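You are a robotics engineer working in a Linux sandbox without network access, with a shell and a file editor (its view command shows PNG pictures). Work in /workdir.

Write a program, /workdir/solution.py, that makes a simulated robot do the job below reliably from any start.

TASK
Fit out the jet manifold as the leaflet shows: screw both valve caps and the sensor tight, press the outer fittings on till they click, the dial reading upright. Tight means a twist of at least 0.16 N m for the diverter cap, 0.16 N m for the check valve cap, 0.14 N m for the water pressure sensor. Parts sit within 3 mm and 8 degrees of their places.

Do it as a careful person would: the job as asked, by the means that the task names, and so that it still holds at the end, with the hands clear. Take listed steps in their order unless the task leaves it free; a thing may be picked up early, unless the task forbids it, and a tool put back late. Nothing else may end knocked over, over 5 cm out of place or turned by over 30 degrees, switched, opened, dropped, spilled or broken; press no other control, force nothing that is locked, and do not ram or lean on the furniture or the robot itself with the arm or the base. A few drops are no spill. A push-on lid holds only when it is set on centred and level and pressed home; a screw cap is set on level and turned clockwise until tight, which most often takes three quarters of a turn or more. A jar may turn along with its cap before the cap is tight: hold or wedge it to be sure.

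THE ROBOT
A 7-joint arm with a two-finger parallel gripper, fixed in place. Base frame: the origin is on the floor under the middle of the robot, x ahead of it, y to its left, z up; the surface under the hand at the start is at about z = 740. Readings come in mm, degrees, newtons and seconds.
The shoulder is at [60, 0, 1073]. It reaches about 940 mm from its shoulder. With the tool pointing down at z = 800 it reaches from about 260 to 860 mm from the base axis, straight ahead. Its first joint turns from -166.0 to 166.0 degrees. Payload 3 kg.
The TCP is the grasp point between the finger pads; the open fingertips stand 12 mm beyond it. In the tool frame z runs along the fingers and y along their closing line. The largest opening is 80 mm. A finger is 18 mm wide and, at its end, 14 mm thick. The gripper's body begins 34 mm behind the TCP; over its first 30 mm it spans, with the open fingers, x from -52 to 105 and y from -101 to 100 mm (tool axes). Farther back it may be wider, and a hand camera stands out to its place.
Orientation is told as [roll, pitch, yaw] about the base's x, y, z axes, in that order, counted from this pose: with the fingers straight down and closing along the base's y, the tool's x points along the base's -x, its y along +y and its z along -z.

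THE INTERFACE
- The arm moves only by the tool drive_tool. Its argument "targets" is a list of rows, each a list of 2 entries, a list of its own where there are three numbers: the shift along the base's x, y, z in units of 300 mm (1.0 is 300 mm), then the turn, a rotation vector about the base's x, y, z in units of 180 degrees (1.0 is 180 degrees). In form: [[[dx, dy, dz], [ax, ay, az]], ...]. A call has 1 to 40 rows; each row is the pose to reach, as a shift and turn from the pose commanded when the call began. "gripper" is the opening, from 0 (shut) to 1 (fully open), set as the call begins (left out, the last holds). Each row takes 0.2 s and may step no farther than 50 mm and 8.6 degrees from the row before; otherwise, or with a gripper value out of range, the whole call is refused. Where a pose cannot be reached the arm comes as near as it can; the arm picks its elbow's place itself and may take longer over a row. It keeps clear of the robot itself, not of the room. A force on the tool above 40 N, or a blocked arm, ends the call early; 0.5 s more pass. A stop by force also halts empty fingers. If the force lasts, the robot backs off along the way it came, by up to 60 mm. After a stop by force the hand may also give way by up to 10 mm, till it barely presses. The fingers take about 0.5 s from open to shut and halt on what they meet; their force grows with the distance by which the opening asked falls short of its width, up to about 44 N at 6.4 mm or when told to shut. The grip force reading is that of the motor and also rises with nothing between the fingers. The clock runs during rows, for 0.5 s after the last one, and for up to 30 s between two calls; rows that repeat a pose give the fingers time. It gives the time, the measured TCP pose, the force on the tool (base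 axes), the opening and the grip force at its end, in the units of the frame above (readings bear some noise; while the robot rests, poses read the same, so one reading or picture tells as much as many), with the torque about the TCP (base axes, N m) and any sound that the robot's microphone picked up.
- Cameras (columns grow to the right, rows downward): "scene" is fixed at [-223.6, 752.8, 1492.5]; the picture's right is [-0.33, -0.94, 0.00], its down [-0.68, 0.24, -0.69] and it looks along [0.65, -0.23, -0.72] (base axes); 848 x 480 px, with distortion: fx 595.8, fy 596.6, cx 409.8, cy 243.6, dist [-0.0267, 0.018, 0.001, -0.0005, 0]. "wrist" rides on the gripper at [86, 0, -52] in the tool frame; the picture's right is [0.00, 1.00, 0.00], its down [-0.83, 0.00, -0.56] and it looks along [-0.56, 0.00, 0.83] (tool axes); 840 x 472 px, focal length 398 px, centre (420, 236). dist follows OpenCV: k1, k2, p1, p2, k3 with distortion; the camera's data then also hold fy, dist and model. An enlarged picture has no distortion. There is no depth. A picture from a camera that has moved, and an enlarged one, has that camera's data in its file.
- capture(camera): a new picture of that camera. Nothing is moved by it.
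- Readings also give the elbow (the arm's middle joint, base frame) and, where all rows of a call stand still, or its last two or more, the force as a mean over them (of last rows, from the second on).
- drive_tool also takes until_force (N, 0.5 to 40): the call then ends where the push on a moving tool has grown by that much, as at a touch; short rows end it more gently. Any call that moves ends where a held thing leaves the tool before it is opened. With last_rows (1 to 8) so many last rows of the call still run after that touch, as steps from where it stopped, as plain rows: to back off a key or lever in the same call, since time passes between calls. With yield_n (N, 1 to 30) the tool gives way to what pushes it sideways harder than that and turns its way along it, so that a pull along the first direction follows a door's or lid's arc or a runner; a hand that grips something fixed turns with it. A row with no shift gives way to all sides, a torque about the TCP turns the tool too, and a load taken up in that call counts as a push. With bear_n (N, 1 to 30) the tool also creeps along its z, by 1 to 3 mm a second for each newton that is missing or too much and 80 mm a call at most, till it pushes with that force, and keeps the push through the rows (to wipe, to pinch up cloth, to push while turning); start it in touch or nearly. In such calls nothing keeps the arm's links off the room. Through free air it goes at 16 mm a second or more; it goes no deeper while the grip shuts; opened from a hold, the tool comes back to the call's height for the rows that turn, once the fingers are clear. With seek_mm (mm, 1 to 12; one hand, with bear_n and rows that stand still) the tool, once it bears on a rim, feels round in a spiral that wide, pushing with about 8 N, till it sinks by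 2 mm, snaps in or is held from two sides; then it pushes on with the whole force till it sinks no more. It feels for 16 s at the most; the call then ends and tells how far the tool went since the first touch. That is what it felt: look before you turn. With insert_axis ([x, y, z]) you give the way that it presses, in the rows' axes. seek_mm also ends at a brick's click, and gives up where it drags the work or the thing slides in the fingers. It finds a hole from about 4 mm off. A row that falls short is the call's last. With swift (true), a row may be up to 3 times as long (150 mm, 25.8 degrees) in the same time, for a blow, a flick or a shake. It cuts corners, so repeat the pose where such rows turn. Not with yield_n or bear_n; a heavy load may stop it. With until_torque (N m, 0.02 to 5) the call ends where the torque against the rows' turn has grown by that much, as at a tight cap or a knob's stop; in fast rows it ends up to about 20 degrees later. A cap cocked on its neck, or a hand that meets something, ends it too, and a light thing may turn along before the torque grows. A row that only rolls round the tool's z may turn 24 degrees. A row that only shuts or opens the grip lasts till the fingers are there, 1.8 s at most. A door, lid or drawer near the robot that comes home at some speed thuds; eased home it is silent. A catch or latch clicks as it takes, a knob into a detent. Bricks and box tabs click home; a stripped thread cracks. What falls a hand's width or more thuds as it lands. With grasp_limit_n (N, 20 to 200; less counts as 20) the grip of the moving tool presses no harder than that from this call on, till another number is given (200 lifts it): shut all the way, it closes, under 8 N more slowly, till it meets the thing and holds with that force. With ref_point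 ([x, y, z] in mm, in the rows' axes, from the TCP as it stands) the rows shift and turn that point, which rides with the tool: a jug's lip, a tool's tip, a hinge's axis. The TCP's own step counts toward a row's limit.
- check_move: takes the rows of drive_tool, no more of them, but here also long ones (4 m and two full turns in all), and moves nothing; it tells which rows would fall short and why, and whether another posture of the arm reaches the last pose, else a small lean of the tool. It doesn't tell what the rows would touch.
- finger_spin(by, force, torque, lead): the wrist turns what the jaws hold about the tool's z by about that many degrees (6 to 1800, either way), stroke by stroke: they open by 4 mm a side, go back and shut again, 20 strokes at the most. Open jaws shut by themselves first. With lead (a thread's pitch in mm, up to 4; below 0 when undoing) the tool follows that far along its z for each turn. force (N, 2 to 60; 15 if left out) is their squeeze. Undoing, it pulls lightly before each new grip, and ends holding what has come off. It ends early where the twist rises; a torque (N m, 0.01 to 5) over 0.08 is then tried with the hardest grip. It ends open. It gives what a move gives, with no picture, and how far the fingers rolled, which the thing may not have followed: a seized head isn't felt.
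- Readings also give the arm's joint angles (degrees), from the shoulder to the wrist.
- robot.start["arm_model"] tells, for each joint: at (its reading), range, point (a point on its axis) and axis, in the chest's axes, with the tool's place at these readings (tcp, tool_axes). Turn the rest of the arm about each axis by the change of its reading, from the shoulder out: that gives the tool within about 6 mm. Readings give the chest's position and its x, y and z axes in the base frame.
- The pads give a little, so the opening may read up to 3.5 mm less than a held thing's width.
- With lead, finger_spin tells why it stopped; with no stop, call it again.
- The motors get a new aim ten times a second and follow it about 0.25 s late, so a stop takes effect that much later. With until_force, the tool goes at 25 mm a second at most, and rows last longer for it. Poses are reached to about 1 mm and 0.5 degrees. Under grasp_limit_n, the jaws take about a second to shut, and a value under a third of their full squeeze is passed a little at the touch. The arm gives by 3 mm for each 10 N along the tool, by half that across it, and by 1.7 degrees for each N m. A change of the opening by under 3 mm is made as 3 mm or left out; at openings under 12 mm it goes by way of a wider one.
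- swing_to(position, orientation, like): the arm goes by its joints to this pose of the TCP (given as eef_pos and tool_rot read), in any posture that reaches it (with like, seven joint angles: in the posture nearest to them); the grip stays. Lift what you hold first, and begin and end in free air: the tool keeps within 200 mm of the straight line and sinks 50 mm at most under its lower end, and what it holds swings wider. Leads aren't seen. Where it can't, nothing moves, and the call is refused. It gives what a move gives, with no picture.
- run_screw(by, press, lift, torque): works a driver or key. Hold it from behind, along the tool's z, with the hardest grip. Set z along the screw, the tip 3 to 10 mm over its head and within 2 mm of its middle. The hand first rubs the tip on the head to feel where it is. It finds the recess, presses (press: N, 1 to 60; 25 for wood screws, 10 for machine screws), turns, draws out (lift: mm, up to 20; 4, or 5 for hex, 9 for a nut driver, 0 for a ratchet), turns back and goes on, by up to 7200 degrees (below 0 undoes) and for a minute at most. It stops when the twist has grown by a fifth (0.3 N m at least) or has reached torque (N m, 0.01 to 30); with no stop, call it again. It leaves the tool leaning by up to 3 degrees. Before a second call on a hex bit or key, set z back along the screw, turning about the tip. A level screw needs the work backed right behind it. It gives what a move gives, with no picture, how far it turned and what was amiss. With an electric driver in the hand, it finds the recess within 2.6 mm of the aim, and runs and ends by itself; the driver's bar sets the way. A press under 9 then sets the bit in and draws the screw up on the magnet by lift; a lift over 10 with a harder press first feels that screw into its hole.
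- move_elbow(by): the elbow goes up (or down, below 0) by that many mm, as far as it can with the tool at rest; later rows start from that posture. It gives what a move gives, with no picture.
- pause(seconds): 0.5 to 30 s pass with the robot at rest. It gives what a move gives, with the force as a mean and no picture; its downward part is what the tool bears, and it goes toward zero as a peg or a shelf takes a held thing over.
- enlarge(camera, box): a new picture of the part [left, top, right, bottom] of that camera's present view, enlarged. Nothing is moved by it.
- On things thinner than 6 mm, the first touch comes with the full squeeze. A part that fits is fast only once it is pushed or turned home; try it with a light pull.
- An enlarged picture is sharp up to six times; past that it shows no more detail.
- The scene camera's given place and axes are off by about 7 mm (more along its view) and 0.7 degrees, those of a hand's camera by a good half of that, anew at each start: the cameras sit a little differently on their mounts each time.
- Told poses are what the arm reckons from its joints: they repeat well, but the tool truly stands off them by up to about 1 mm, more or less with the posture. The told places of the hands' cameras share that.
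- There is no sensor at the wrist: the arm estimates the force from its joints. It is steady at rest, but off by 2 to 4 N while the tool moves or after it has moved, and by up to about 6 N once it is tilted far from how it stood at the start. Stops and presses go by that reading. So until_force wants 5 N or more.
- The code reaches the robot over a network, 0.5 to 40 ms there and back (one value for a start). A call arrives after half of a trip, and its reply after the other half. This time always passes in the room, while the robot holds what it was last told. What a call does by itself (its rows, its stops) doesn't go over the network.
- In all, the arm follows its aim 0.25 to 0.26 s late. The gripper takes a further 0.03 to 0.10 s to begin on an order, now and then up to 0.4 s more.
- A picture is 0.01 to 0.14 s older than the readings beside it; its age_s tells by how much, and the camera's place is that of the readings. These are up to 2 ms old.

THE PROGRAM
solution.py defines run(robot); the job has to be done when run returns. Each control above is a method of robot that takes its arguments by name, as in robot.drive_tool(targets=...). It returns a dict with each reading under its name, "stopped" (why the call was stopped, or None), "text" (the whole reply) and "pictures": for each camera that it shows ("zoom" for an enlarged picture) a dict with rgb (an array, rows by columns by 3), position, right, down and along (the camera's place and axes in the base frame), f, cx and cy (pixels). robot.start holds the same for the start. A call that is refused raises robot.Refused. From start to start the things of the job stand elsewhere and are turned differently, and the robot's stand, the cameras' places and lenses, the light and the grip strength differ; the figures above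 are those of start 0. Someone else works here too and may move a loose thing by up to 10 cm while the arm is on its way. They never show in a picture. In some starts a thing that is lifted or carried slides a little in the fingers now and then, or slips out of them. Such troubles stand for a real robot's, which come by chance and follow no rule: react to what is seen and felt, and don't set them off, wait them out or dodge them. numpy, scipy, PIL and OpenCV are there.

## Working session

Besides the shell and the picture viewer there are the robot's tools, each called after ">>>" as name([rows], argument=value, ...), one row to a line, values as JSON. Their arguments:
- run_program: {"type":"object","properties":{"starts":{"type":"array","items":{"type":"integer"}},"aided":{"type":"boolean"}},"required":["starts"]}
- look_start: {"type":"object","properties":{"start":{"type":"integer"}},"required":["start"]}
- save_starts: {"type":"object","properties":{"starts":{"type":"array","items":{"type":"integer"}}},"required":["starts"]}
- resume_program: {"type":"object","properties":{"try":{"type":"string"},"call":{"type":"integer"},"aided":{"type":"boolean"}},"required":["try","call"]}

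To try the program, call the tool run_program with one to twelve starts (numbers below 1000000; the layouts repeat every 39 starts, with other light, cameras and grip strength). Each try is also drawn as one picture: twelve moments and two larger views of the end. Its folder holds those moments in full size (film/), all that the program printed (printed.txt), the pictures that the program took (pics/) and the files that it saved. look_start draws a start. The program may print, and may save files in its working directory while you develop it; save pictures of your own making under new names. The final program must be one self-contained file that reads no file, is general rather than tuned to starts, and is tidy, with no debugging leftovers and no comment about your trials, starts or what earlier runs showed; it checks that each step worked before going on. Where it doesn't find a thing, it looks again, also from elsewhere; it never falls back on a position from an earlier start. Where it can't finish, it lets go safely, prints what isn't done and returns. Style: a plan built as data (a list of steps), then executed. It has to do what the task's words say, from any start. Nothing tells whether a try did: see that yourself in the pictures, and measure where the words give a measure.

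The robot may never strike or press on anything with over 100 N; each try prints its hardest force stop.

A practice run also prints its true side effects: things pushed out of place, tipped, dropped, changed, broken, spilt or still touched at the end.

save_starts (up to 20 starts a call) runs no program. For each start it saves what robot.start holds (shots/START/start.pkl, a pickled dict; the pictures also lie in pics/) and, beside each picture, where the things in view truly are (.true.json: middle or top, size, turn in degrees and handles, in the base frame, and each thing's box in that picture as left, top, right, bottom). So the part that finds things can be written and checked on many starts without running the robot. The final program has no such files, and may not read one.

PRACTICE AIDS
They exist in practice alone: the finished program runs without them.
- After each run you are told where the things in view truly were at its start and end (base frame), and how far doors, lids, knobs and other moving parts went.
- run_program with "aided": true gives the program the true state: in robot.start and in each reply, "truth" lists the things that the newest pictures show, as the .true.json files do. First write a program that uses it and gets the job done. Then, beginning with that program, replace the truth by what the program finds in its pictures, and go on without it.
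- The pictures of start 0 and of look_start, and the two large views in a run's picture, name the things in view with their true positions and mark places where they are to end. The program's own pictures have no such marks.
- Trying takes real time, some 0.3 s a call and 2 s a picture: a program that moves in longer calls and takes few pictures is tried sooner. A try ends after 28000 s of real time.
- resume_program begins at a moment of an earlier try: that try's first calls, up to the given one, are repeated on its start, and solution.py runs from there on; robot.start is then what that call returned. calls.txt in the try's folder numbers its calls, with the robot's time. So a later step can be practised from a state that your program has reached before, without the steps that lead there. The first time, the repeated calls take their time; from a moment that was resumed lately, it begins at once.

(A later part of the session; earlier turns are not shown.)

```bash
cd /workdir && python3 tmp/final.py && sed -n 1,455p solution.py
```

```text
1935 lines
"""Fit out the jet manifold.

The manifold is found in the pictures and gives the frame that all else is told in: origin on
the table under the diverter valve, x along the pipe, y towards the leaflet, z up; mm and
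degrees. Poses are 4 x 4 matrices. A part's own frame has its foot at the origin and z along
its axis. PLAN lists the steps; Fitter carries them out.
"""
import math
from collections import namedtuple
from contextlib import suppress
from dataclasses import dataclass, replace
from functools import cached_property, partial
from itertools import product

import cv2
import numpy as np
from scipy.ndimage import gaussian_filter1d
from scipy.optimize import least_squares
from scipy.spatial.transform import Rotation

cv2.setNumThreads(1)


# ---------------------------------------------------------------- geometry

X, Y, Z = np.eye(3)
DOWN = np.diag([-1., 1., -1.])


def unit(v):
    return v / np.linalg.norm(v, axis=-1, keepdims=True)


def wrap(angle, period=360):
    return (angle + period / 2) % period - period / 2


def turn(vector):
    return Rotation.from_rotvec(vector, degrees=True).as_matrix()


def turn_of(rot):
    return Rotation.from_matrix(rot).as_rotvec(degrees=True)


def about(axis, angles):
    return turn(np.multiply.outer(np.asarray(angles, float), axis))


def pose(place=(0, 0, 0), rot=np.eye(3)):
    """One pose, or an array of them where place or rot are arrays."""
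    place = np.asarray(place, float)
    out = np.zeros(np.broadcast_shapes(place.shape[:-1], rot.shape[:-2]) + (4, 4))
    out[..., :3, :3], out[..., :3, 3], out[..., 3, 3] = rot, place, 1
    return out


def inverse(frame):
    return np.linalg.inv(frame)


def carry(frame, points):
    """Points (n, 3) of a frame, or of each of many frames, told in the outer frame."""
    return np.asarray(points) @ frame[..., :3, :3].swapaxes(-1, -2) + frame[..., None, :3, 3]


def raised(frame, by):
    return pose(np.multiply.outer(np.asarray(by, float), Z)) @ frame


def gap(one, other):
    """How far two poses lie apart, a degree counting as a millimetre."""
    return max(np.linalg.norm((one - other)[:3, 3]),
               np.linalg.norm(turn_of(one[:3, :3] @ other[:3, :3].T)))


def grid(*axes):
    return np.stack(np.meshgrid(*axes, indexing="ij"), -1).reshape(-1, len(axes)).astype(float)


def circle(radius, height, count=24):
    angles = np.linspace(0, 2 * np.pi, count, endpoint=False)
    return np.c_[radius * np.cos(angles), radius * np.sin(angles), np.full(count, height)]


def lean_of(frame):
    return np.degrees(np.arccos(np.clip(frame[..., 2, 2], -1, 1)))


def lies(frame):
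    return 20 < lean_of(frame) < 160


def heading_of(vector):
    return np.degrees(np.arctan2(vector[..., 1], vector[..., 0]))


# ---------------------------------------------------------------- the things

Solid = namedtuple("Solid", "corners colour")


def drum(low, high, radius, colour, top=None):
    return Solid(np.vstack([circle(radius, low), circle(top or radius, high)]), colour)


def block(xs, ys, zs, colour):
    return Solid(grid(xs, ys, zs), colour)


def moved(solids, frame):
    return [Solid(carry(frame, s.corners), s.colour) for s in solids]


def post(x, y, *drums):
    return moved(drums, pose([x, y, 0]))


# What shows how a part is turned: points on it and off it, and the channel where they differ.
Mark = namedtuple("Mark", "on off channel")
CROSS_HOLE = Mark(*(np.c_[x, np.sqrt(20.5 ** 2 - x ** 2), z + 20]
                    for x, z, _ in (circle(10.8, 0).T, circle(13.2, 0).T)), 2)
NOTCH = Mark(grid((17.5, 18.3), (-1.5, 0, 1.5), [22]), grid((12, 13), (-1.5, 0, 1.5), [22]), 1)
NEEDLE = Mark(np.linspace((-3.5, -3.5, 40), (-10, -10, 40), 10), circle(18, 40, 10), 0)


@dataclass(frozen=True, eq=False)
class Kind:
    name: str
    solids: tuple
    grips: tuple            # (height, radius) where the pads may hold it, the usual one first
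    rests: tuple            # leans at which it rests on a level top, the usual one first
    folds: int = 0          # how often its outline repeats round its axis; 0 where it is round
    mark: Mark = None

    @cached_property
    def corners(self):
        return np.vstack([s.corners for s in self.solids])

    @cached_property
    def skin(self):
        """Points all over its sides."""
        rings = [np.split(s.corners, 2) for s in self.solids]
        return np.vstack([ring for low, high in rings
                          for ring in np.linspace(low, high, int((high - low)[0, 2]) // 2 + 2)])

    @cached_property
    def length(self):
        return self.corners[:, 2].max()

    @cached_property
    def reach(self):
        return np.linalg.norm(self.corners - self.heart, axis=1).max()

    @cached_property
    def levels(self):
        return np.array([s.corners[:, 2].mean() for s in self.solids])

    @cached_property
    def heart(self):
        """The point on its axis that is the middle of its bulk."""
        bulks = [np.prod(np.ptp(s.corners, axis=0)) for s in self.solids]
        return Z * np.average(self.levels, weights=bulks)

    def radius(self, heights):
        """How thick it is at these heights."""
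        radii = np.full(np.shape(heights), -1.)
        for (low, _, start), (high, _, end) in (s.corners[[0, -24]] for s in self.solids):
            radii = np.maximum(radii, np.interp(heights, (start, end), (low, high), -1, -1))
        return radii

    def above(self, height):
        """The same without what is lower than height."""
        ends = [(*s.corners[[0, -24]], s.colour) for s in self.solids]
        return replace(self, solids=[drum(max(start, height), end, low, colour, high)
                                     for (low, _, start), (high, _, end), colour in ends
                                     if end > height + 1])


GATE = Kind("diverter gate", (
    drum(0, 40, 20.5, "grey"), drum(40, 65, 5, "grey"), drum(65, 77, 4, "grey")),
    ((60.5, 5), (30, 20.5)), (0, 90), 2, CROSS_HOLE)
GLAND = Kind("stem gland", (
    drum(0, 3, 20, "yellow"), drum(3, 6, 20.3, None), drum(6, 9, 20, "yellow"),
    drum(9, 22, 9, "yellow")), ((17.5, 9), (5, 20.3)), (0, 131, 180))
DIVERTER_CAP = Kind("diverter cap", (drum(0, 16, 30, "black"),), ((10, 30),), (0,))
HANDWHEEL = Kind("valve handwheel", (
    drum(0, 12.5, 10, "sky"), drum(12.5, 22, 18, "sky"), drum(22, 24, 18, "sky", 16)),
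    ((16, 17.8), (7, 10)), (0, 180, 55, 90), 8, NOTCH)
POPPET = Kind("check valve poppet", (
    drum(0, 2, 14.5, "black"), drum(2, 6, 14.5, "green"), drum(6, 46, 6, "green")),
    ((40, 6), (24, 6)), (0, 102))
SPRING = Kind("coil spring", (drum(0, 38, 10.3, "wire"),), ((32, 10.3), (20, 10.3)), (0, 90))
CHECK_CAP = Kind("check valve cap", (drum(0, 26, 24, "grey"), drum(26, 30, 24, "grey", 20)),
                 ((20, 24), (12, 24)), (0, 90, 180))
BARB = Kind("hose barb", (
    drum(0, 13, 9.5, "orange"), drum(13, 21.5, 12.2, "orange"), drum(21.5, 27.5, 7.3, "orange"),
    drum(27.5, 44, 8.2, "orange"), drum(44, 52, 8.6, "orange", 7)), ((37, 8.6),), (96, 0), 6)
STOPPER = Kind("blanking stopper", (
    drum(0, 13, 9.5, "black"), drum(13, 21, 12.2, "black"), drum(21, 34, 11, "black"),
    drum(34, 36, 11, "black", 9)), ((33, 11), (7, 9.5)), (90, 0, 180), 6)
GAUGE = Kind("pressure gauge", (
    drum(0, 14, 5.5, "brass"), drum(14, 22, 8, "brass"), drum(22, 39, 21, "chrome"),
    drum(39, 40, 19.5, "white")), ((34, 21), (27, 21)), (0, 90, 55, 180), 1, NEEDLE)
SENSOR = Kind("water pressure sensor", (
    drum(0, 10, 5.4, "brass"), drum(10, 17, 8.5, "brass"), drum(17, 42, 15, "cream"),
    drum(42, 50, 9, None)), ((31, 15),), (90, 0))
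DRAIN_CAP = Kind("drain cap", (drum(0, 17, 9.5, "red"), drum(17, 19, 9.5, "red", 7.5)),
                 ((13, 9.5), (7, 9.5)), (0, 90, 180))

ALONG_X = pose([0, 0, 38], about(Y, 90))
PORTS = (108, 142, 176, 210)
GAUGE_SOCKET, SENSOR_SOCKET, NIPPLE = (125, 52), (159, -50), (210, -50)
PLATE = block((-53, 229), (-71, 71), (0, 8), "navy")
PIPE = (
    *moved([drum(-50, -39, 25, "grey"), drum(-39, -20, 24, "white"), drum(20, 50, 24, "white"),
            *(drum(x, x + 37.5, 24, "white") for x in np.arange(81, 200, 37.5))], ALONG_X),
    *post(0, 0, drum(8, 72, 26, "white")), *post(64, 0, drum(8, 72, 20, "white")),
    *(s for x in PORTS for s in post(x, 0, drum(58, 72, 14, "white"))))
MANIFOLD = (
    *PIPE, *post(*GAUGE_SOCKET, drum(8, 46, 11, "white"), drum(46, 60, 11, "brass")),
    *post(*SENSOR_SOCKET, drum(8, 46, 11, "white"), drum(46, 56, 11, "brass")),
    *post(*NIPPLE, drum(8, 46, 11, "white"), drum(46, 60, 5.3, "brass")),
    *(block((x - 8, x + 8), (y * .4, y), (28, 45), "white")
      for x, y in (GAUGE_SOCKET, SENSOR_SOCKET, NIPPLE)),
    *(block((x - 4, x + 4), (-27, 27), (8, 42), None) for x in (-31, 91, 193)),     # clamps, bolts
    *(s for x, y in grid((-46.5, 222.5), (-64, 64)) for s in post(x, y, drum(8, 12, 4.5, None))))
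TABLE = block((-190, 990), (-413, 375), (0, 0), "table")
LABEL = block((42, 133), (-69, -59), (8, 8.5), None)
STAND = block((96, 221), (98, 146), (0, 17), "wood")


def leaflet(x, y, heading=0, width=425):
    """A leaflet that leans back from its foot, whose middle is at x, y."""
    return moved([block((-width / 2, width / 2), (z * .68, 230), (0, z + 6), None)
                  for z in range(0, 272, 6)], pose([x, y, 0], about(Z, heading)))


FURNITURE = (
    block((-500, -211), (-264, 450), (0, 161), None),       # the bench
    block((-500, -340), (-80, 240), (0, 400), None),        # its grinder
    block((-500, 700), (375, 450), (0, 900), None),         # the wall
    *leaflet(690, 160, 0, 500),                             # the next job's leaflet
    block((453, 583), (-52, 85), (0, 50), None),            # the next job's jig and parts
    *post(435, 14, drum(0, 42, 20, None)),
    *(s for x, y in grid((480, 556), (-20, 45)) for s in post(x, y, drum(0, 132, 6, None))),
    *post(433.5, -120, drum(0, 64, 13, None)), *post(494, -130, drum(0, 23, 16, None)),
    block((525, 700), (-200, 170), (0, 40), None))

# A step: the part, its place (x, y, height of its foot when home), the height of its foot where
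# it starts to go in, how much of it is sunk out of sight, how it is made fast, the twist it needs.
Step = namedtuple("Step", "kind place entry sunk how twist", defaults=(0,))
PLAN = (
    Step(GATE, (0, 0, 20), 72, 50, "set"),
    Step(GLAND, (0, 0, 60), 97, 8, "set"),
    Step(DIVERTER_CAP, (0, 0, 60), 97, 0, "screw", twist=.16),
    Step(HANDWHEEL, (0, 0, 84), 97, 0, "press"),
    Step(POPPET, (64, 0, 38), 72, 30, "set"),
    Step(SPRING, (64, 0, 44), 84, 24, "set"),
    Step(CHECK_CAP, (64, 0, 60), 84, 0, "screw", twist=.16),
    Step(BARB, (PORTS[0], 0, 58), 72, 13, "press"),
    Step(BARB, (PORTS[1], 0, 58), 72, 13, "press"),
    Step(STOPPER, (PORTS[2], 0, 58), 72, 13, "press"),
    Step(BARB, (PORTS[3], 0, 58), 72, 13, "press"),
    Step(GAUGE, (*GAUGE_SOCKET, 46), 60, 14, "press"),
    Step(SENSOR, (*SENSOR_SOCKET, 46), 56, 10, "screw", twist=.14),
    Step(DRAIN_CAP, (*NIPPLE, 46), 60, 0, "press"))


@dataclass(eq=False)
class Part:
    kind: Kind
    pose: np.ndarray
    fitted: bool = False

    @property
    def solids(self):
        return moved(self.kind.solids, self.pose)

    @property
    def middle(self):
        return carry(self.pose, [self.kind.heart])[0]

    def is_like(self, other):
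        """Whether it is of the same kind as another, and has its axis in the same place."""
        ends = np.outer((0, self.kind.length), Z)
        return self.kind is other.kind and abs(carry(self.pose - other.pose, ends)).max() < 5

    def is_at(self, step):
        """Whether it stands over a step's place, home or not."""
        return self.kind is step.kind and math.dist(self.pose[:2, 3], step.place[:2]) < 6 and (
            self.pose[2, 3] > step.place[2] - 6)


# ---------------------------------------------------------------- the robot's body and the room

PAD = 6         # how far beyond the TCP the pads take a part
TIP = 12        # and how far the fingertips reach
GIVE = 1.3      # how much less than a held part's width the opening reads


def shell(xs, ys, zs, spacing=8):
    """Points on the faces of a box."""
    points = grid(*(np.linspace(a, b, math.ceil((b - a) / spacing) + 1) for a, b in (xs, ys, zs)))
    return points[((points == points.min(0)) | (points == points.max(0))).any(1)]


FINGER = np.array([(x, y, z) for z in (TIP, 6, 0, -6, -12, -17, -23, -34) for x in (-9, 0, 9)
                   for y in np.linspace(0, np.interp(-z, (6, 23), (14, 26)), 4)])
PALM = np.vstack([
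    shell((-19, 19), (-101, 101), (-50, -34), 10), shell((-28, 28), (-101, 101), (-100, -62), 19),
    shell((-52, -28), (-17, 17), (-82, -44), 12),
    shell((63, 93), (-14, 14), (-65, -35), 10), shell((93, 105), (-14, 14), (-75, -48), 14),
    circle(46, -100), circle(48, -130), shell((-32, 32), (-90, -45), (-140, -110), 22)])
BALL = np.vstack([[-Z], circle(.5, -.87, 8), circle(.87, -.5, 12), circle(1, 0, 12)])
# Balls that make up the forearm: how far back from the wrist, how far aside, the radius.
FOREARM = ((0, 0, 68), (0, 85, 56), (70, 80, 48), (140, 55, 50), (215, 10, 65))


def fingers(opening):
    finger = FINGER + Y * opening / 2
    return np.vstack([finger, finger * [1, -1, 1]])


class Kinematics:
    """The arm's joints as a product of turns, for many postures at once; in the base frame."""

    def __init__(self, start):
        model = start["arm_model"]
        chest = pose(start["chest position"], np.array(start["chest axes"], float).T)
        self.home = np.array(model["at"], float)
        self.low, self.high = np.array(model["range"], float).T
        self.points = carry(chest, model["point"])
        self.axes = unit(np.array(model["axis"]) @ chest[:3, :3].T)
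        self.tool = chest @ pose(model["tcp"], turn(turn_of(np.array(model["tool_axes"]).T)))

    def forward(self, joints):
        """Points on the joints, their axes and the tool's pose for postures (n, 7)."""
        link, points, axes = pose(np.zeros((len(joints), 3))), [], []
        for point, axis, angles in zip(self.points, self.axes, (joints - self.home).T):
            points.append(link[:, :3, :3] @ point + link[:, :3, 3])
            axes.append(link[:, :3, :3] @ axis)
            rot = about(axis, angles)
            link = link @ pose(point - rot @ point, rot)
        return np.stack(points, 1), np.stack(axes, 1), link @ self.tool

    def inverse(self, tools, seed=None):
        """Elbow-up postures for tool poses (n, 4, 4), and which of the poses they reach."""
        joints = np.tile([0., 30, 0, 110, 0, 45, 0], (len(tools), 1))
        joints[:, 0] = heading_of(tools[:, :3, 3] - self.points[0])
        joints[:, 6] = wrap(joints[:, 0] - heading_of(tools[:, :3, 1]) + 135) - 45
        if seed is not None:
            joints[:] = seed
        spare = np.array([6, 6, 6, 3, 6, 8, 6])
        for k in range(40):
            points, axes, now = self.forward(joints)
            miss = np.hstack([(tools - now)[:, :3, 3] / 300, np.radians(turn_of(
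                tools[:, :3, :3] @ now[:, :3, :3].swapaxes(1, 2)))])
            slope = np.concatenate([np.cross(axes, now[:, None, :3, 3] - points) / 300, axes], 2)
            solve = slope @ np.linalg.inv(slope.swapaxes(1, 2) @ slope + 1e-3 * np.eye(6))
            wish = np.radians(joints) * [0, 0, -.5, 0, -.25, 0, 0] * (k < 30)
            left = miss - np.einsum("nji,nj->ni", slope, wish)
            step = np.degrees(wish + np.einsum("nji,ni->nj", solve, left))
            step /= np.maximum(1, abs(step).max(1, keepdims=True) / 15)
            joints = np.clip(joints + step, self.low + spare, self.high - spare)
        return joints, np.linalg.norm(miss, axis=1) < 2e-3

    def links(self, joints):
        """Points on the undersides of wrist and forearm."""
        points, axes, tool = self.forward(joints)
        elbow, wrist = points[:, 3], points[:, 4]
        balls = [(tool[:, :3, 3] - tool[:, :3, 2] * back, 52) for back in (200, 255)]
        balls += [(wrist - axes[:, 4] * back + axes[:, 5] * aside, radius)
                  for back, aside, radius in FOREARM]
        balls += [(wrist + (elbow - wrist) * .75, 70)]
        return np.concatenate([centre[:, None] + BALL * radius for centre, radius in balls], 1)


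class Heights:
    """How high all that stands in the room reaches, on a millimetre grid, with growing margins."""

    MARGINS = (1.5, 3, 6, 10, 16)
    CORNER, SIZE = np.array([-480, -560]), np.array([1160, 1000])

    def __init__(self, solids):
        slices = []
        for solid in (*MANIFOLD, *FURNITURE, *solids):
            heights = solid.corners[:, 2]
            levels = np.unique(heights.round(1))
            levels = levels[np.linspace(0, len(levels) - 1, 5).round().astype(int)]
            slices += [(top, solid.corners[heights >= low - .1, :2])
                       for low, top in zip(levels, levels[1:]) if top > low]
        slices.sort(key=lambda s: s[0])
        outlines = [cv2.convexHull(np.int32((s[1] - self.CORNER) * 16)) for s in slices]
        self.maps = np.full((len(self.MARGINS), *self.SIZE[::-1]), 15, np.int16)
        for tenths, margin in zip(self.maps, self.MARGINS):
            low, high = np.int32(PLATE.corners[[0, -1], :2] - self.CORNER + [[-margin], [margin]])
            tenths[low[1]:high[1] + 1, low[0]:high[0] + 1] = 95
            for (top, _), outline in zip(slices, outlines):
                height = int((top + margin) * 10)
                cv2.fillConvexPoly(tenths, outline, height, cv2.LINE_8, 4)
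                cv2.polylines(tenths, [outline], True, height, int(2 * margin - 1), cv2.LINE_8, 4)

    def room(self, points):
        """The widest margin that each set of points (n, m, 3) keeps; 0 where it has none."""
        cells = np.clip(np.rint(points[..., :2] - self.CORNER), 0, self.SIZE - 1).astype(np.int32)
        cells, tenths = cells[..., 1] * self.SIZE[0] + cells[..., 0], points[..., 2] * 10
        room, clear = np.zeros(len(points)), np.arange(len(points))
        for heights, margin in zip(self.maps, self.MARGINS):
            clear = clear[(tenths[clear] >= heights.ravel()[cells[clear]]).all(1)]
            room[clear] = margin
        return room

    def risk(self, tools, opening):
        """What it costs to put the hand at these poses; infinite where it would touch."""
        levels = (0, *self.MARGINS)
        risk = np.concatenate([
            np.interp(self.room(carry(some, fingers(opening))), levels, (1e3, 3, 1.2, .4, .1, 0))
            + np.interp(self.room(carry(some, PALM)), levels, (1e3, 1e3, 4, 1.5, .5, 0))
            for some in np.array_split(tools, len(tools) // 300 + 1)])
        return np.where(risk < 1e3, risk, np.inf)


def rested(kind, frame):
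    """A part's pose, raised or lowered till it touches the table, the plate or the stand."""
    points = carry(frame, kind.skin)
    floors = np.zeros(len(points))
    in_hole = (np.hypot(*kind.skin.T[:2]) < 6) & (lean_of(frame) < 20)
    for top, borne in ((PLATE, True), (STAND, ~in_hole)):
        low, high = top.corners[[0, -1]]
        floors[((points > low + 2) & (points < high - 2))[:, :2].all(1) & borne] = high[2]
    return raised(frame, (floors - points[:, 2]).max())


def resting(kind, x, y, heading, lean):
    """The pose of a part that rests with its middle over x, y and its top towards heading."""
    rot = about(Z, heading) @ about(Y, lean) @ about(Z, 90)
    return rested(kind, pose([x, y, 0] - rot @ kind.heart, rot))


def tips_into(kind, rest):
    """Leans beyond a rest at which a part may be let go, and will safely tip back into it."""
    leans = rest + np.arange(0, 70, 2)
    heights = -carry(pose(rot=about(Y, leans)), kind.corners - kind.heart)[..., 2].min(1)
    brink = leans[3 + np.argmin(np.append(np.diff(heights[3:]) > 0, False))]
    return np.arange(min(brink - 9, rest + 54), rest + 5, -14)


def settled(kind, frame, goal):
    """The pose that a part tips into when it is let go on the table, about as goal has it."""
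    rest = max(rest for rest in kind.rests if rest < lean_of(goal) + 1)
    points = carry(frame, kind.corners)
    pivot = pose(points[points[:, 2].argmin()], about(Z, heading_of(frame[:3, 2])))
    return rested(kind, pivot @ pose(rot=about(Y, rest - lean_of(frame))) @ inverse(pivot) @ frame)
```

```bash
cd /workdir && sed -n 456,1000p solution.py
```

```text
# ---------------------------------------------------------------- pictures

# A colour is one or two shades. A shade: its hue (red less green, blue less green) and its log
# brightness beside the table's, then how far these spread along the hue, across it, in brightness.
CONTRAST = np.float32((.025, .025, .25))       # changes of a shade that make an equally plain edge
GLARE = (.001, -.008, .60, .008, .007, .22)
COLOURS = {
    "table": [(-.051, -.040, -.10, .008, .006, .35)],
    "navy": [(-.066, .053, -.40, .015, .009, .27)],
    "wood": [(.090, -.105, -.05, .018, .011, .30)],
    "white": [(.004, -.028, .05, .010, .007, .40), GLARE],
    "cream": [(.006, -.036, .25, .009, .008, .28), GLARE],
    "grey": [(-.014, .003, -.08, .006, .006, .12), (-.026, -.011, -.55, .010, .007, .20)],
    "black": [(-.007, -.001, -.68, .007, .007, .17), (-.028, -.020, -1.2, .016, .008, .22)],
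    "chrome": [(-.008, -.006, .10, .008, .008, .30), GLARE],
    "wire": [(-.025, -.025, -.20, .030, .022, .90)],
    "brass": [(.060, -.185, -.45, .035, .022, .40)],
    "yellow": [(.039, -.310, -.05, .055, .012, .35)],
    "orange": [(.185, -.205, -.15, .050, .022, .33)],
    "red": [(.345, .018, -.35, .065, .014, .35)],
    "green": [(-.250, -.163, -.45, .055, .010, .28)],
    "sky": [(-.160, .095, .10, .025, .010, .25)],
}


def likeness(shades, colour):
    """From 0 to 1, how well shades go with a colour; wire also has to look finely striped."""
    nearest = np.inf
    for red, blue, light, along, across, spread in COLOURS[colour]:
        c, s = unit(np.array([red, blue]))
        off = (shades[..., :3] - np.float32([red, blue, light])) @ np.float32(
            [[c / along, -s / across, 0], [s / along, c / across, 0], [0, 0, 1 / spread]])
        nearest = np.minimum(nearest, np.einsum("...i,...i", off, off))
    striped = np.clip(shades[..., 3] / .14 - .5, 0, 1) if colour == "wire" else 1
    return striped / (1 + np.square(nearest / 9))


def table_colour(rgb):
    """The table's colour in a picture, or None where too little of the table shows."""
    pixels = cv2.blur(rgb, (3, 3)).reshape(-1, 3)[::7] + 1.
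    hue = np.log(pixels[:, ::2] / pixels[:, 1:2])
    green = ((hue.sum(1) < -.14) & (hue < [-.04, .02]).all(1) & (hue > [-.45, -.35]).all(1)
             & (pixels[:, 1] > 50))
    if green.any():
        green &= (abs(hue - np.median(hue[green], 0)) < .05).all(1)
    return np.median(pixels[green], 0) if green.mean() > .03 else None


def shades_of(rgb, table):
    """Each pixel's hue, its log brightness beside that of the table near it, and its stripes."""
    scaled = cv2.GaussianBlur(np.float32(rgb * ([.84, 1, .88] / table)), (0, 0), .6)
    glare = (rgb > (225, 248, 205)).all(2)
    scaled[glare] = scaled[glare, 1:2]
    total = scaled.sum(2) + .3
    light, disc = np.log(total / 3), cv2.getStructuringElement(cv2.MORPH_ELLIPSE, (9, 9))
    stripes = sum(cv2.morphologyEx(light, way, disc)
                  for way in (cv2.MORPH_TOPHAT, cv2.MORPH_BLACKHAT))
    for way in (cv2.MORPH_CLOSE, cv2.MORPH_OPEN):
        stripes = cv2.morphologyEx(stripes, way, disc)
    shades = np.dstack([(scaled[..., 0] - scaled[..., 1]) / total,
                        (scaled[..., 2] - scaled[..., 1]) / total, light, stripes])
    green = np.float32(likeness(shades[::8, ::8], "table") > .6)
    near, weight = (cv2.GaussianBlur(layer * green, (0, 0), 6) for layer in (light[::8, ::8], 1))
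    shades[..., 2] -= cv2.resize(near / (weight + .03), rgb.shape[1::-1])
    return shades


class Picture:
    """A picture without distortion, its colours told against the table's."""

    def __init__(self, data, table):
        self.told = pose(data["position"], np.c_[data["right"], data["down"], data["along"]])
        self.focal, self.centre = data["f"], np.array([data["cx"], data["cy"]]) - .5
        rgb = data["rgb"]
        if "dist" in data:
            lens = np.array([[self.focal, 0, self.centre[0]], [0, self.focal, self.centre[1]], Z])
            real = lens.copy()
            real[1, 1] = data["fy"]
            rgb = cv2.undistort(rgb, real, np.array(data["dist"]), None, lens)
        self.size = np.array(rgb.shape[1::-1])
        self.table = table_colour(rgb)
        if self.table is None:
            self.table = table
        self.shades = shades_of(rgb, self.table)
        self.camera = self.told
        self.open = np.ones(rgb.shape[:2], np.uint8)     # where the hand is not in the way

    def project(self, points, camera=None):
        camera = self.camera if camera is None else camera
        local = (points - camera[:3, 3]) @ camera[:3, :3]
        return self.centre + self.focal * local[..., :2] / np.maximum(local[..., 2:], 10)

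    def outline(self, corners):
        """Pixels that span a convex thing, as far as it lies before the camera."""
        depths = (corners - self.camera[:3, 3]) @ self.camera[:3, 2:3] - 11
        seen = depths[:, 0] > 0
        near, far = corners[seen, None], corners[~seen]
        cuts = near + (far - near) * depths[seen, None] / (depths[seen, None] - depths[~seen])
        return self.project(np.vstack([corners[seen], cuts.reshape(-1, 3)]))

    def distance(self, points):
        return np.linalg.norm(points - self.camera[:3, 3], axis=-1)

    def shows(self, pixels):
        cells = np.int32(np.clip(pixels + .5, 0, self.size - 1))
        inside = ((pixels >= 0) & (pixels <= self.size - 1)).all(-1)
        return inside & (self.open[cells[..., 1], cells[..., 0]] > 0)

    def sample(self, pixels):
        """Shades at pixels (n, m, 2)."""
        return cv2.remap(self.shades, np.float32(pixels), None, cv2.INTER_LINEAR,
                         borderMode=cv2.BORDER_REPLICATE)

    def grain(self, blur):
        """For each pixel the way that an edge runs there, as a vector at twice its angle."""
        scaled = self.shades[..., :3] / CONTRAST / 8
        x, y = cv2.Sobel(scaled, -1, 1, 0), cv2.Sobel(scaled, -1, 0, 1)
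        field = np.dstack([(x * x - y * y).sum(2), 2 * (x * y).sum(2)])
        field *= self.open[..., None] / (np.linalg.norm(field, axis=2, keepdims=True) + .05)
        return cv2.GaussianBlur(field, (0, 0), blur)


def fill(canvas, pixels, value):
    if len(pixels):
        hull = cv2.convexHull(np.int32(pixels * 16 + .5))
        cv2.fillConvexPoly(canvas, hull, value, cv2.LINE_8, 4)


# ---------------------------------------------------------------- choosing how to hold and move

# A hold: the tool's pose, that pose in the part's frame once the pads have shut, the part's
# width there, the opening to come with, the posture to look from, and the cost of it all.
Holds = namedtuple("Holds", "tool grasp width opening joints cost")
Move = namedtuple("Move", "pick grasp width opening pick_joints goal place_joints cost")
LOOK_BACK = 70      # how far the hand stands back along its fingers for a close look


def square_holds(part, height):
    """Tool poses that close square across a part's axis, all round it and at all slants."""
    if lies(part.pose):
        level = heading_of(np.cross(Z, part.pose[:3, 2]) @ part.pose[:3, :3]) - 90
        angles = grid(level + grid((0, 180), range(-24, 25, 8)).sum(1), range(-180, 180, 3))
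    else:
        angles = grid(range(0, 360, 45 if part.kind is HANDWHEEL else 10), range(-180, 180, 6))
    rots = about(Z, angles[:, 0]) @ about(Y, angles[:, 1]) @ DOWN
    return part.pose @ pose(Z * height - rots[:, :, 2] * PAD, rots)


def skew_holds(part, seed, count=12000):
    """Tool poses that close on a part aslant; good enough to shift it."""
    height = part.kind.grips[0][0]
    low, high = (8, part.kind.length - 8) if lies(part.pose) else (height - 1, height + 1)
    *angles, height, aside = np.random.default_rng(seed).uniform(
        (0, -50, -24, low, -4), (360, 50, 24, high, 4), (count, 5)).T
    rots = about(Z, angles[0]) @ about(Y, angles[1]) @ about(X, angles[2]) @ DOWN
    tools = pose(carry(part.pose, np.outer(height, Z)), rots) @ pose(np.outer(aside, X) - Z * PAD)
    return tools[abs(rots[:, :, 1] @ part.pose[:3, 2]) < .72]


def end_holds(part):
    """Tool poses that close on the two ends of a lying part; good enough to shift it."""
    side, off, slant, roll, aside, up = grid(
        (-90, 90), range(-32, 33, 8), range(-48, 49, 4), (-8, 0, 8), (-3, 0, 3), (0, 3)).T
    rots = about(Z, heading_of(part.pose[:3, 2]) + side + off) @ about(Y, slant) @ about(X, roll)
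    places = carry(part.pose, [Z * part.kind.length / 2]) + np.outer(up, Z)
    return pose(places, rots @ DOWN) @ pose(np.outer(aside, X) - Z * PAD)


def shut_on(part, tools):
    """The grasps that come of shutting the pads; on a part's sides, they turn it into line."""
    local = inverse(tools) @ part.pose
    axis, foot = local[:, :3, 2], local[:, :3, 3]
    endwise = abs(axis[:, 1:2]) > .8
    lined = unit(axis * (X + Y * endwise + Z))
    height = np.where(endwise, part.kind.length / 2, ((Z * PAD - foot) * axis).sum(1)[:, None])
    swing = np.cross(axis, lined)
    angles = np.arcsin(np.linalg.norm(swing, axis=1, keepdims=True))
    rots = turn(np.degrees(swing / np.sinc(angles / np.pi)))
    return inverse(pose((foot + axis * height) * (X + Z) - lined * height, rots @ local[:, :3, :3]))


def spans(tools, points, edge=0):
    """How wide pads, grown by edge, must open round these points; 100 if they meet the palm."""
    x, y, z = np.moveaxis(carry(inverse(tools), points), 2, 0)
    between = (abs(x) < 9 + edge) & (z < TIP + edge)
    return 2 * np.where((z < -31) & (x > -55), 50, abs(y) * between).max(1)


def holds_on(part, heights, skew):
    """Tool poses, grasps, widths, openings and costs of the holds that the room allows;
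    with so many batches of skew ones."""
    families = [(square_holds(part, height), 2 * (radius + slack), k + price)
                for k, (height, radius) in enumerate(part.kind.grips)
                for slack, price in ((8, 0), (4, 1))]
    families += [(skew_holds(part, (batch, opening)), opening, 4)
                 for batch, opening in product(range(skew), (28, 36, 46, 60, 80))]
    if skew and lies(part.pose) and part.kind.length < 60:
        families += [(end_holds(part), part.kind.length + 13, 4)]
    skin = part.kind.skin[::5]
    points = carry(part.pose, skin)
    floor, found = points[:, 2].min(), []
    for tool, opening, price in families:
        tool = tool[lean_of(tool) > 129]
        up = unit(Z - tool[:, :3, 1] * tool[:, 2:3, 1])
        lift = np.maximum(floor + 2.2 - carry(tool, fingers(opening))[..., 2].min(1), 0)
        tool[:, :3, 3] += up * (lift / up[:, 2])[:, None]
        fits = (lift < 5.5) & (abs(opening - 15 - spans(tool, points)) < 8.5)
        tool, lift = tool[fits], lift[fits]
        askew = tool[:, :3, 1] @ part.pose[:3, 2]
        cost = (price + lift / 5 + ((180 - lean_of(tool)) / 35) ** 2 + (tool[:, 2, 1] * 4) ** 2
                + 12 * askew ** 2 * (1 - askew ** 2))
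        for back, share in ((0, 1), (20, .1), (45, .1), (LOOK_BACK, .1)):
            free = np.isfinite(cost)
            cost[free] += share * heights.risk(tool[free] @ pose(-Z * back), opening)
        free = np.isfinite(cost)
        grasp = shut_on(part, tool[free])
        inner, outer = (spans(grasp, skin, edge) for edge in (-2, 2))
        found.append((tool[free], grasp, inner.round(), np.full(free.sum(), opening),
                      cost[free] + np.minimum(outer - inner, 4)))
    return map(np.concatenate, zip(*found))


def cheapest(costs, traits):
    """Of each set of choices whose traits round alike, the cheapest; in the order of their cost."""
    order = np.argsort(costs)
    keys = np.rint(traits[order]) @ np.pi ** np.arange(traits.shape[1])
    return order[np.sort(np.unique(keys, return_index=True)[1])]


def resemblance(tools, other):
    """From 0 to 1, how nearly these tool poses are turned like another that is close by."""
    aligned = (np.einsum("nij,ij->n", tools[:, :3, :3], other[:3, :3]) - 1) / 2
    near = np.linalg.norm((tools - other)[:, :3, 3], axis=1) < LOOK_BACK + 30
    return near * np.maximum(1 - np.degrees(np.arccos(aligned.clip(-1, 1))) / 25, 0)


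class Planner:
    def __init__(self, arm):
        self.arm, self.kinematics = arm, arm.kinematics
        self.unlucky = []       # poses of the hand at which something has gone wrong

    def qualms(self, tools):
        return 5 * sum(resemblance(tools, other) for other in self.unlucky)

    def postures(self, tools, heights, seed=None):
        """Postures for these tool poses, and what they cost; infinite where there is none."""
        joints, reached = self.kinematics.inverse(self.arm.frame @ tools, seed)
        links = carry(inverse(self.arm.frame), self.kinematics.links(joints))
        spare = np.minimum(joints - self.kinematics.low, self.kinematics.high - joints)
        cost = (np.maximum(1 - spare / 25, 0).sum(1) + np.maximum(1 - joints[:, 5] / 15, 0) / 2
                + np.maximum(1 - joints[:, 3] / 50, 0) * 3 + (joints[:, 2] / 25) ** 2)
        easy = reached & (abs(joints[:, 2]) < 35) & (joints[:, 3] < 155)
        return joints, np.where(easy & (heights.room(links) >= 10), cost, np.inf)

    def strokes(self, tools, aways, heights):
        """Postures at aways, from which the arm can go straight to tools; and their cost."""
        joints, cost = self.postures(tools, heights)
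        away_joints, away_cost = self.postures(aways, heights, joints)
        smooth = abs(away_joints - joints).max(1) < 45
        return away_joints, np.where(smooth, (cost + away_cost) / 2, np.inf)

    def picks(self, part, heights, skew):
        """The best holds that the arm can reach, those like its present pose first; or None."""
        tools, grasps, widths, openings, cost = holds_on(part, heights, skew)
        if not len(cost):
            return None
        cost += self.qualms(tools) - 2 * resemblance(tools, self.arm.tool)
        best = cheapest(cost, np.c_[tools[:, :3, ::2].reshape(-1, 6) * 14, widths])[:1000]
        joints, effort = self.strokes(tools[best], tools[best] @ pose(-Z * LOOK_BACK), heights)
        free = np.isfinite(effort)
        best = best[free]
        return Holds(tools[best], grasps[best], widths[best], openings[best], joints[free],
                     cost[best] + effort[free]) if len(best) else None

    def move(self, holds, goals, prices, rise, heights):
        """The cheapest pair of a hold and a goal that is come to from rise above it, or None."""
        downward = holds.grasp[:, :3, 2] @ goals[:, 2, :3].T < -.37
        hold, goal = np.nonzero(downward & (prices < np.inf))
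        tools = goals[goal] @ holds.grasp[hold]
        cost = holds.cost[hold] + prices[goal] + ((180 - lean_of(tools)) / 35) ** 2
        keep = cheapest(cost, np.c_[tools[:, :3, ::2].reshape(-1, 6) * 10, goals[goal, :3, 3],
                                    holds.width[hold] / 3])[:6000]
        cost[keep] += self.qualms(tools[keep])
        for width in np.unique(holds.width):
            some = keep[holds.width[hold[keep]] == width]
            cost[some] += heights.risk(tools[some], width + 7)
        keep = keep[np.argsort(cost[keep])]
        keep = keep[np.isfinite(cost[keep])]
        for start in range(0, min(len(keep), 1000), 200):
            some = keep[start:start + 200]
            joints, effort = self.strokes(tools[some], raised(tools[some], rise), heights)
            best = np.argmin(cost[some] + effort)
            if np.isfinite(effort[best]):
                k = some[best]
                return Move(*(column[hold[k]] for column in holds[:5]), goals[goal[k]],
                            joints[best], cost[k] + effort[best])
        return None


# ---------------------------------------------------------------- finding the manifold

# The edges of its bores: x, y, height, radius.
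BORES = ((0, 0, 70.8, 20.85), (64, 0, 70.8, 14.87), *((x, 0, 70.8, 9.82) for x in PORTS))
TABLE_HEIGHT = 740


def descend(cost, start, steps, rounds=7):
    """A low point of cost near start, by steps along each axis that halve as they fail."""
    best, steps = np.array(start, float), np.diag(np.array(steps, float))
    lowest = cost(best)
    for _ in range(rounds):
        for _ in range(12):
            before = lowest
            for step in steps:
                for trial in (best + step, best - step):
                    value = cost(trial)
                    if value < lowest:
                        best, lowest = trial, value
                        break
            if lowest == before:
                break
        steps /= 2
    return best, lowest


def sight_manifold(picture):
    """The manifold's rough pose in the base frame, and how well the picture shows it there."""
    shrink, middle = 4, pose([88, 0, 0])
    layers = {"table": block((-78, 254), (-96, 96), (0, 0), None).corners, "navy": PLATE.corners,
              "white": np.vstack([s.corners[::3] for s in PIPE])}
    like = {colour: cv2.resize(likeness(picture.shades, colour), None, fx=1 / shrink,
                               fy=1 / shrink, interpolation=cv2.INTER_AREA) for colour in layers}

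    def placed(guess):
        return pose([*guess[:2], TABLE_HEIGHT], about(Z, guess[2])) @ inverse(middle)

    def cost(guess):
        labels, frame = np.zeros(like["navy"].shape, np.uint8), placed(guess)
        for label, corners in enumerate(layers.values(), 1):
            pixels = picture.project(carry(frame, corners), picture.told)
            fill(labels, (pixels + .5) / shrink - .5, label)
        return -picture.shows(pixels).mean() * np.prod([
            cv2.mean(like[colour], np.uint8(labels == label))[0]
            for label, colour in enumerate(layers, 1)])

    places = grid(range(-1000, 1000, 25), range(-1000, 1000, 25), [TABLE_HEIGHT + 8])
    pixels = picture.project(places, picture.told)
    keep = picture.shows(pixels) & (abs(np.hypot(*places.T[:2]) - 675) < 325)
    if not keep.any():
        return None, 0
    near = np.prod([cv2.GaussianBlur(like[colour], (0, 0), blur * 1000 / max(
        picture.told[2, 3] - TABLE_HEIGHT, 500)) for colour, blur in zip(layers, (8, 4, 2.5))], 0)
    columns, rows = np.int32(pixels[keep] / shrink).T
    guesses = [(*place[:2], heading_of(place) - 90 + off) for off in range(-60, 61, 12)
               for place in places[keep][np.argsort(-near[rows, columns])[:400]]]
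    best, lowest = descend(cost, min(guesses, key=cost), (12, 12, 4), 4)
    return placed(best), -lowest


def bores_in(picture, bores, reach):
    """How far from where they should be, within reach (mm), some bores are seen; how clearly."""
    inner, outer = (picture.project(np.vstack([circle(radius + off, height, 40) + [x, y, 0]
                                               for x, y, height, radius in bores]))
                    for off in (-.7, .7))
    step = reach * picture.focal / picture.distance(np.mean(bores, 0)[:3]) / 24
    shift = np.zeros(2)
    for count in (24, 4, 4):
        shifts = shift + grid(*[range(-count, count + 1)] * 2) * step
        dark, light = (picture.sample(ring + shifts[:, None])[..., 2] for ring in (inner, outer))
        contrast = np.clip(light - dark, -.1, .4).mean(1)
        shift, step = shifts[contrast.argmax()], step / 3.5
    return shift, contrast.max() * picture.shows(outer).all()


def calibrate(pictures, frame):
    """From the bores in several pictures of the hand's camera: the manifold's pose, how that
    camera sits off its told place, and the misfit in pixels."""
    def unpack(values):
        return (frame @ pose(values[6:9], about(Z, values[9])),
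                pose(values[:3], turn(values[3:6])))

    def misfit(values):
        manifold, mount = unpack(values)
        return np.concatenate([
            *(picture.project(carry(manifold, [bore[:3]])[0], picture.told @ mount) - pixel
              for picture, bore, pixel in seen),
            values[:3] / 20, values[3:6] / 2, values[8:9] * 2])

    values = np.zeros(10)
    for reach in (25, 6, 2, 1):
        manifold, mount = unpack(values)
        seen = []
        for picture in pictures:
            picture.camera = inverse(manifold) @ picture.told @ mount
            for bores in [BORES] if reach > 10 else [[bore] for bore in BORES]:
                shift, contrast = bores_in(picture, bores, reach)
                seen += [(picture, bore, picture.project(np.array(bore[:3])) + shift)
                         for bore in bores if contrast > .05]
        if len(seen) < 12:
            return frame, pose(), np.inf
        fit = least_squares(misfit, values, loss="soft_l1", f_scale=.5, x_scale="jac")
        values = fit.x
    return *unpack(values), np.percentile(abs(fit.fun[:-7]), 80)


def sight_leaflet(pictures):
    """Where the leaflet's foot is and how it is turned, from the edges of its white margin."""
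    rim = np.array([*((x, 0, 0) for x in range(-210, 211, 10)),
                    *((x, z * .69, z) for x in (-212.5, 212.5) for z in range(5, 100, 5))])
    outward = np.where(rim[:, 2:] > 0, np.sign(rim) * X, -Y)
    inward = np.where(rim[:, 2:] > 0, -outward, (0, .6, .8))
    greens = [likeness(picture.shades, "table") for picture in pictures]

    def contrast(guesses):
        frames = pose(guesses * (1, 1, 0), about(Z, guesses[:, 2]))
        total = 0
        for picture, green in zip(pictures, greens):
            pixels = [picture.project(carry(frames, rim + way * 4)) for way in (outward, inward)]
            outer, inner = (cv2.remap(green, np.float32(p), None, cv2.INTER_LINEAR) for p in pixels)
            total += ((outer - inner) * picture.shows(pixels[0]) * picture.shows(pixels[1])).mean(1)
        return total / len(pictures)

    guesses = grid(range(0, 181, 6), range(145, 211, 4), np.arange(-6, 6.1, 1.5))
    rough = guesses[contrast(guesses).argmax()]
    near = rough + grid(range(-6, 7), range(-5, 6), (-1, -.5, 0, .5, 1))
    scores = contrast(near)
    return near[scores > .95 * scores.max()].mean(0), scores.max()


# ---------------------------------------------------------------- driving the arm

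LEVELS = np.array([110, 140, 170, 200, 240, 290, 350])      # heights that the hand may swing at
HUB = pose([90, -130, 260], DOWN)                           # a pose with free air all round


class Mishap(Exception):
    """Something went otherwise than planned; what was being done may be tried anew."""


class Rethink(Mishap):
    """A closer look has spoilt a plan; nothing has been touched."""


class Arm:
    """The robot's controls, with poses told in the manifold's frame."""

    def __init__(self, robot):
        self.robot, self.kinematics, self.frame = robot, Kinematics(robot.start), pose()
        self.heard = ""
        self.note(robot.start)
        self.aim = self.measured
        self.bound = self.tool              # where it has last set out for
        self.load = np.zeros((0, 3))        # points on what is held, in the tool's frame

    def note(self, reply):
        rot = Rotation.from_euler("xyz", reply["tool_rot"], degrees=True).as_matrix()
        self.measured = pose(reply["eef_pos"], rot @ DOWN)
        self.joints, self.width = np.array(reply["joint angles"]), reply["grip_width"]
        self.force = np.array(reply.get("mean force", reply["wrist_force"]))
        self.stopped = reply["stopped"]
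        self.heard += str(reply.get("heard", ""))

    @property
    def tool(self):
        return inverse(self.frame) @ self.measured

    @property
    def target(self):
        return inverse(self.frame) @ self.aim

    def tool_at(self, joints):
        return inverse(self.frame) @ self.kinematics.forward(joints[None])[2][0]

    def drive(self, goal, step=40, hold=0, opening=None, **options):
        """Go straight to a pose, by steps of so many mm; tell whether nothing stopped the arm."""
        goal = self.frame @ goal
        shift, spin = (goal - self.aim)[:3, 3], turn_of(goal[:3, :3] @ self.aim[:3, :3].T)
        count = math.ceil(max(np.linalg.norm(shift) / step, np.linalg.norm(spin) / 8, 1))
        count = min(count, 40 - hold)
        shares = np.minimum(np.arange(1, count + hold + 1) / count, 1)
        if opening is not None:
            options["gripper"] = float(min(opening / 80, 1))
        self.note(self.robot.drive_tool(targets=[
            [(shift * share / 300).tolist(), (spin * share / 180).tolist()] for share in shares],
            **options))
        self.aim = self.measured if self.stopped else goal
        return not self.stopped

    def go(self, goal, **options):
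        """Go straight through free air, and make sure of arriving."""
        for _ in range(2):
            if not self.drive(goal, **options):
                raise Mishap(self.stopped)
            if gap(self.tool, goal) < 4:
                return
            self.aim = self.measured        # the robot's own aim is not told, and drifts in touch
        raise Mishap("the arm fell short")

    def grip(self, opening):
        self.drive(self.target, opening=opening, hold=1)

    def rest(self):
        self.note(self.robot.pause(seconds=.5))

    def feel_in(self):
        """Feel round for a hole under the held part and sink into it; else go back."""
        start = self.tool
        found = not self.drive(start, hold=2, bear_n=8, seek_mm=4, insert_axis=[0, 0, -1])
        self.aim = self.measured
        if not found:
            self.drive(raised(start, (self.tool - start)[2, 3] + 1), step=3)

    def spin(self, by, torque):
        """One clockwise stroke of the fingers; tell how far they rolled and if the twist rose."""
        reply = self.robot.finger_spin(by=int(by), force=15, torque=torque, lead=3)
        self.note(reply)
        self.aim = self.measured
        return reply["fingers rolled"], "rose to the torque" in str(self.stopped)

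    def swing(self, goal, joints, halvings=2):
        """Go by the joints to a pose; in stages where the robot finds no way by itself."""
        aim = self.frame @ goal
        angles = Rotation.from_matrix(aim[:3, :3] @ DOWN).as_euler("xyz", degrees=True)
        try:
            self.note(self.robot.swing_to(position=aim[:3, 3].tolist(), like=joints.tolist(),
                                          orientation=angles.tolist()))
        except self.robot.Refused:
            if not halvings:
                raise
            half = (self.joints + joints) / 2
            self.swing(self.tool_at(half), half, halvings - 1)
            return self.swing(goal, joints, halvings - 1)
        arrived = not self.stopped and gap(self.measured, aim) < 4
        self.aim = aim if arrived else self.measured
        if not arrived:
            raise Mishap(self.stopped or "the arm fell short")

    def clear(self, start, end, heights):
        """Whether hand, load and links keep off the room as the joints go from start to end."""
        joints, local = np.linspace(start, end, 25), inverse(self.frame)
        sags = 8 + 42 * (abs(end - start)[:6].max() > 60) * np.sin(np.linspace(0, np.pi, 25))
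        hand = carry(raised(local @ self.kinematics.forward(joints)[2], -sags),
                     np.vstack([fingers(self.width), PALM, self.load]))
        links = carry(local, self.kinematics.links(joints))
```

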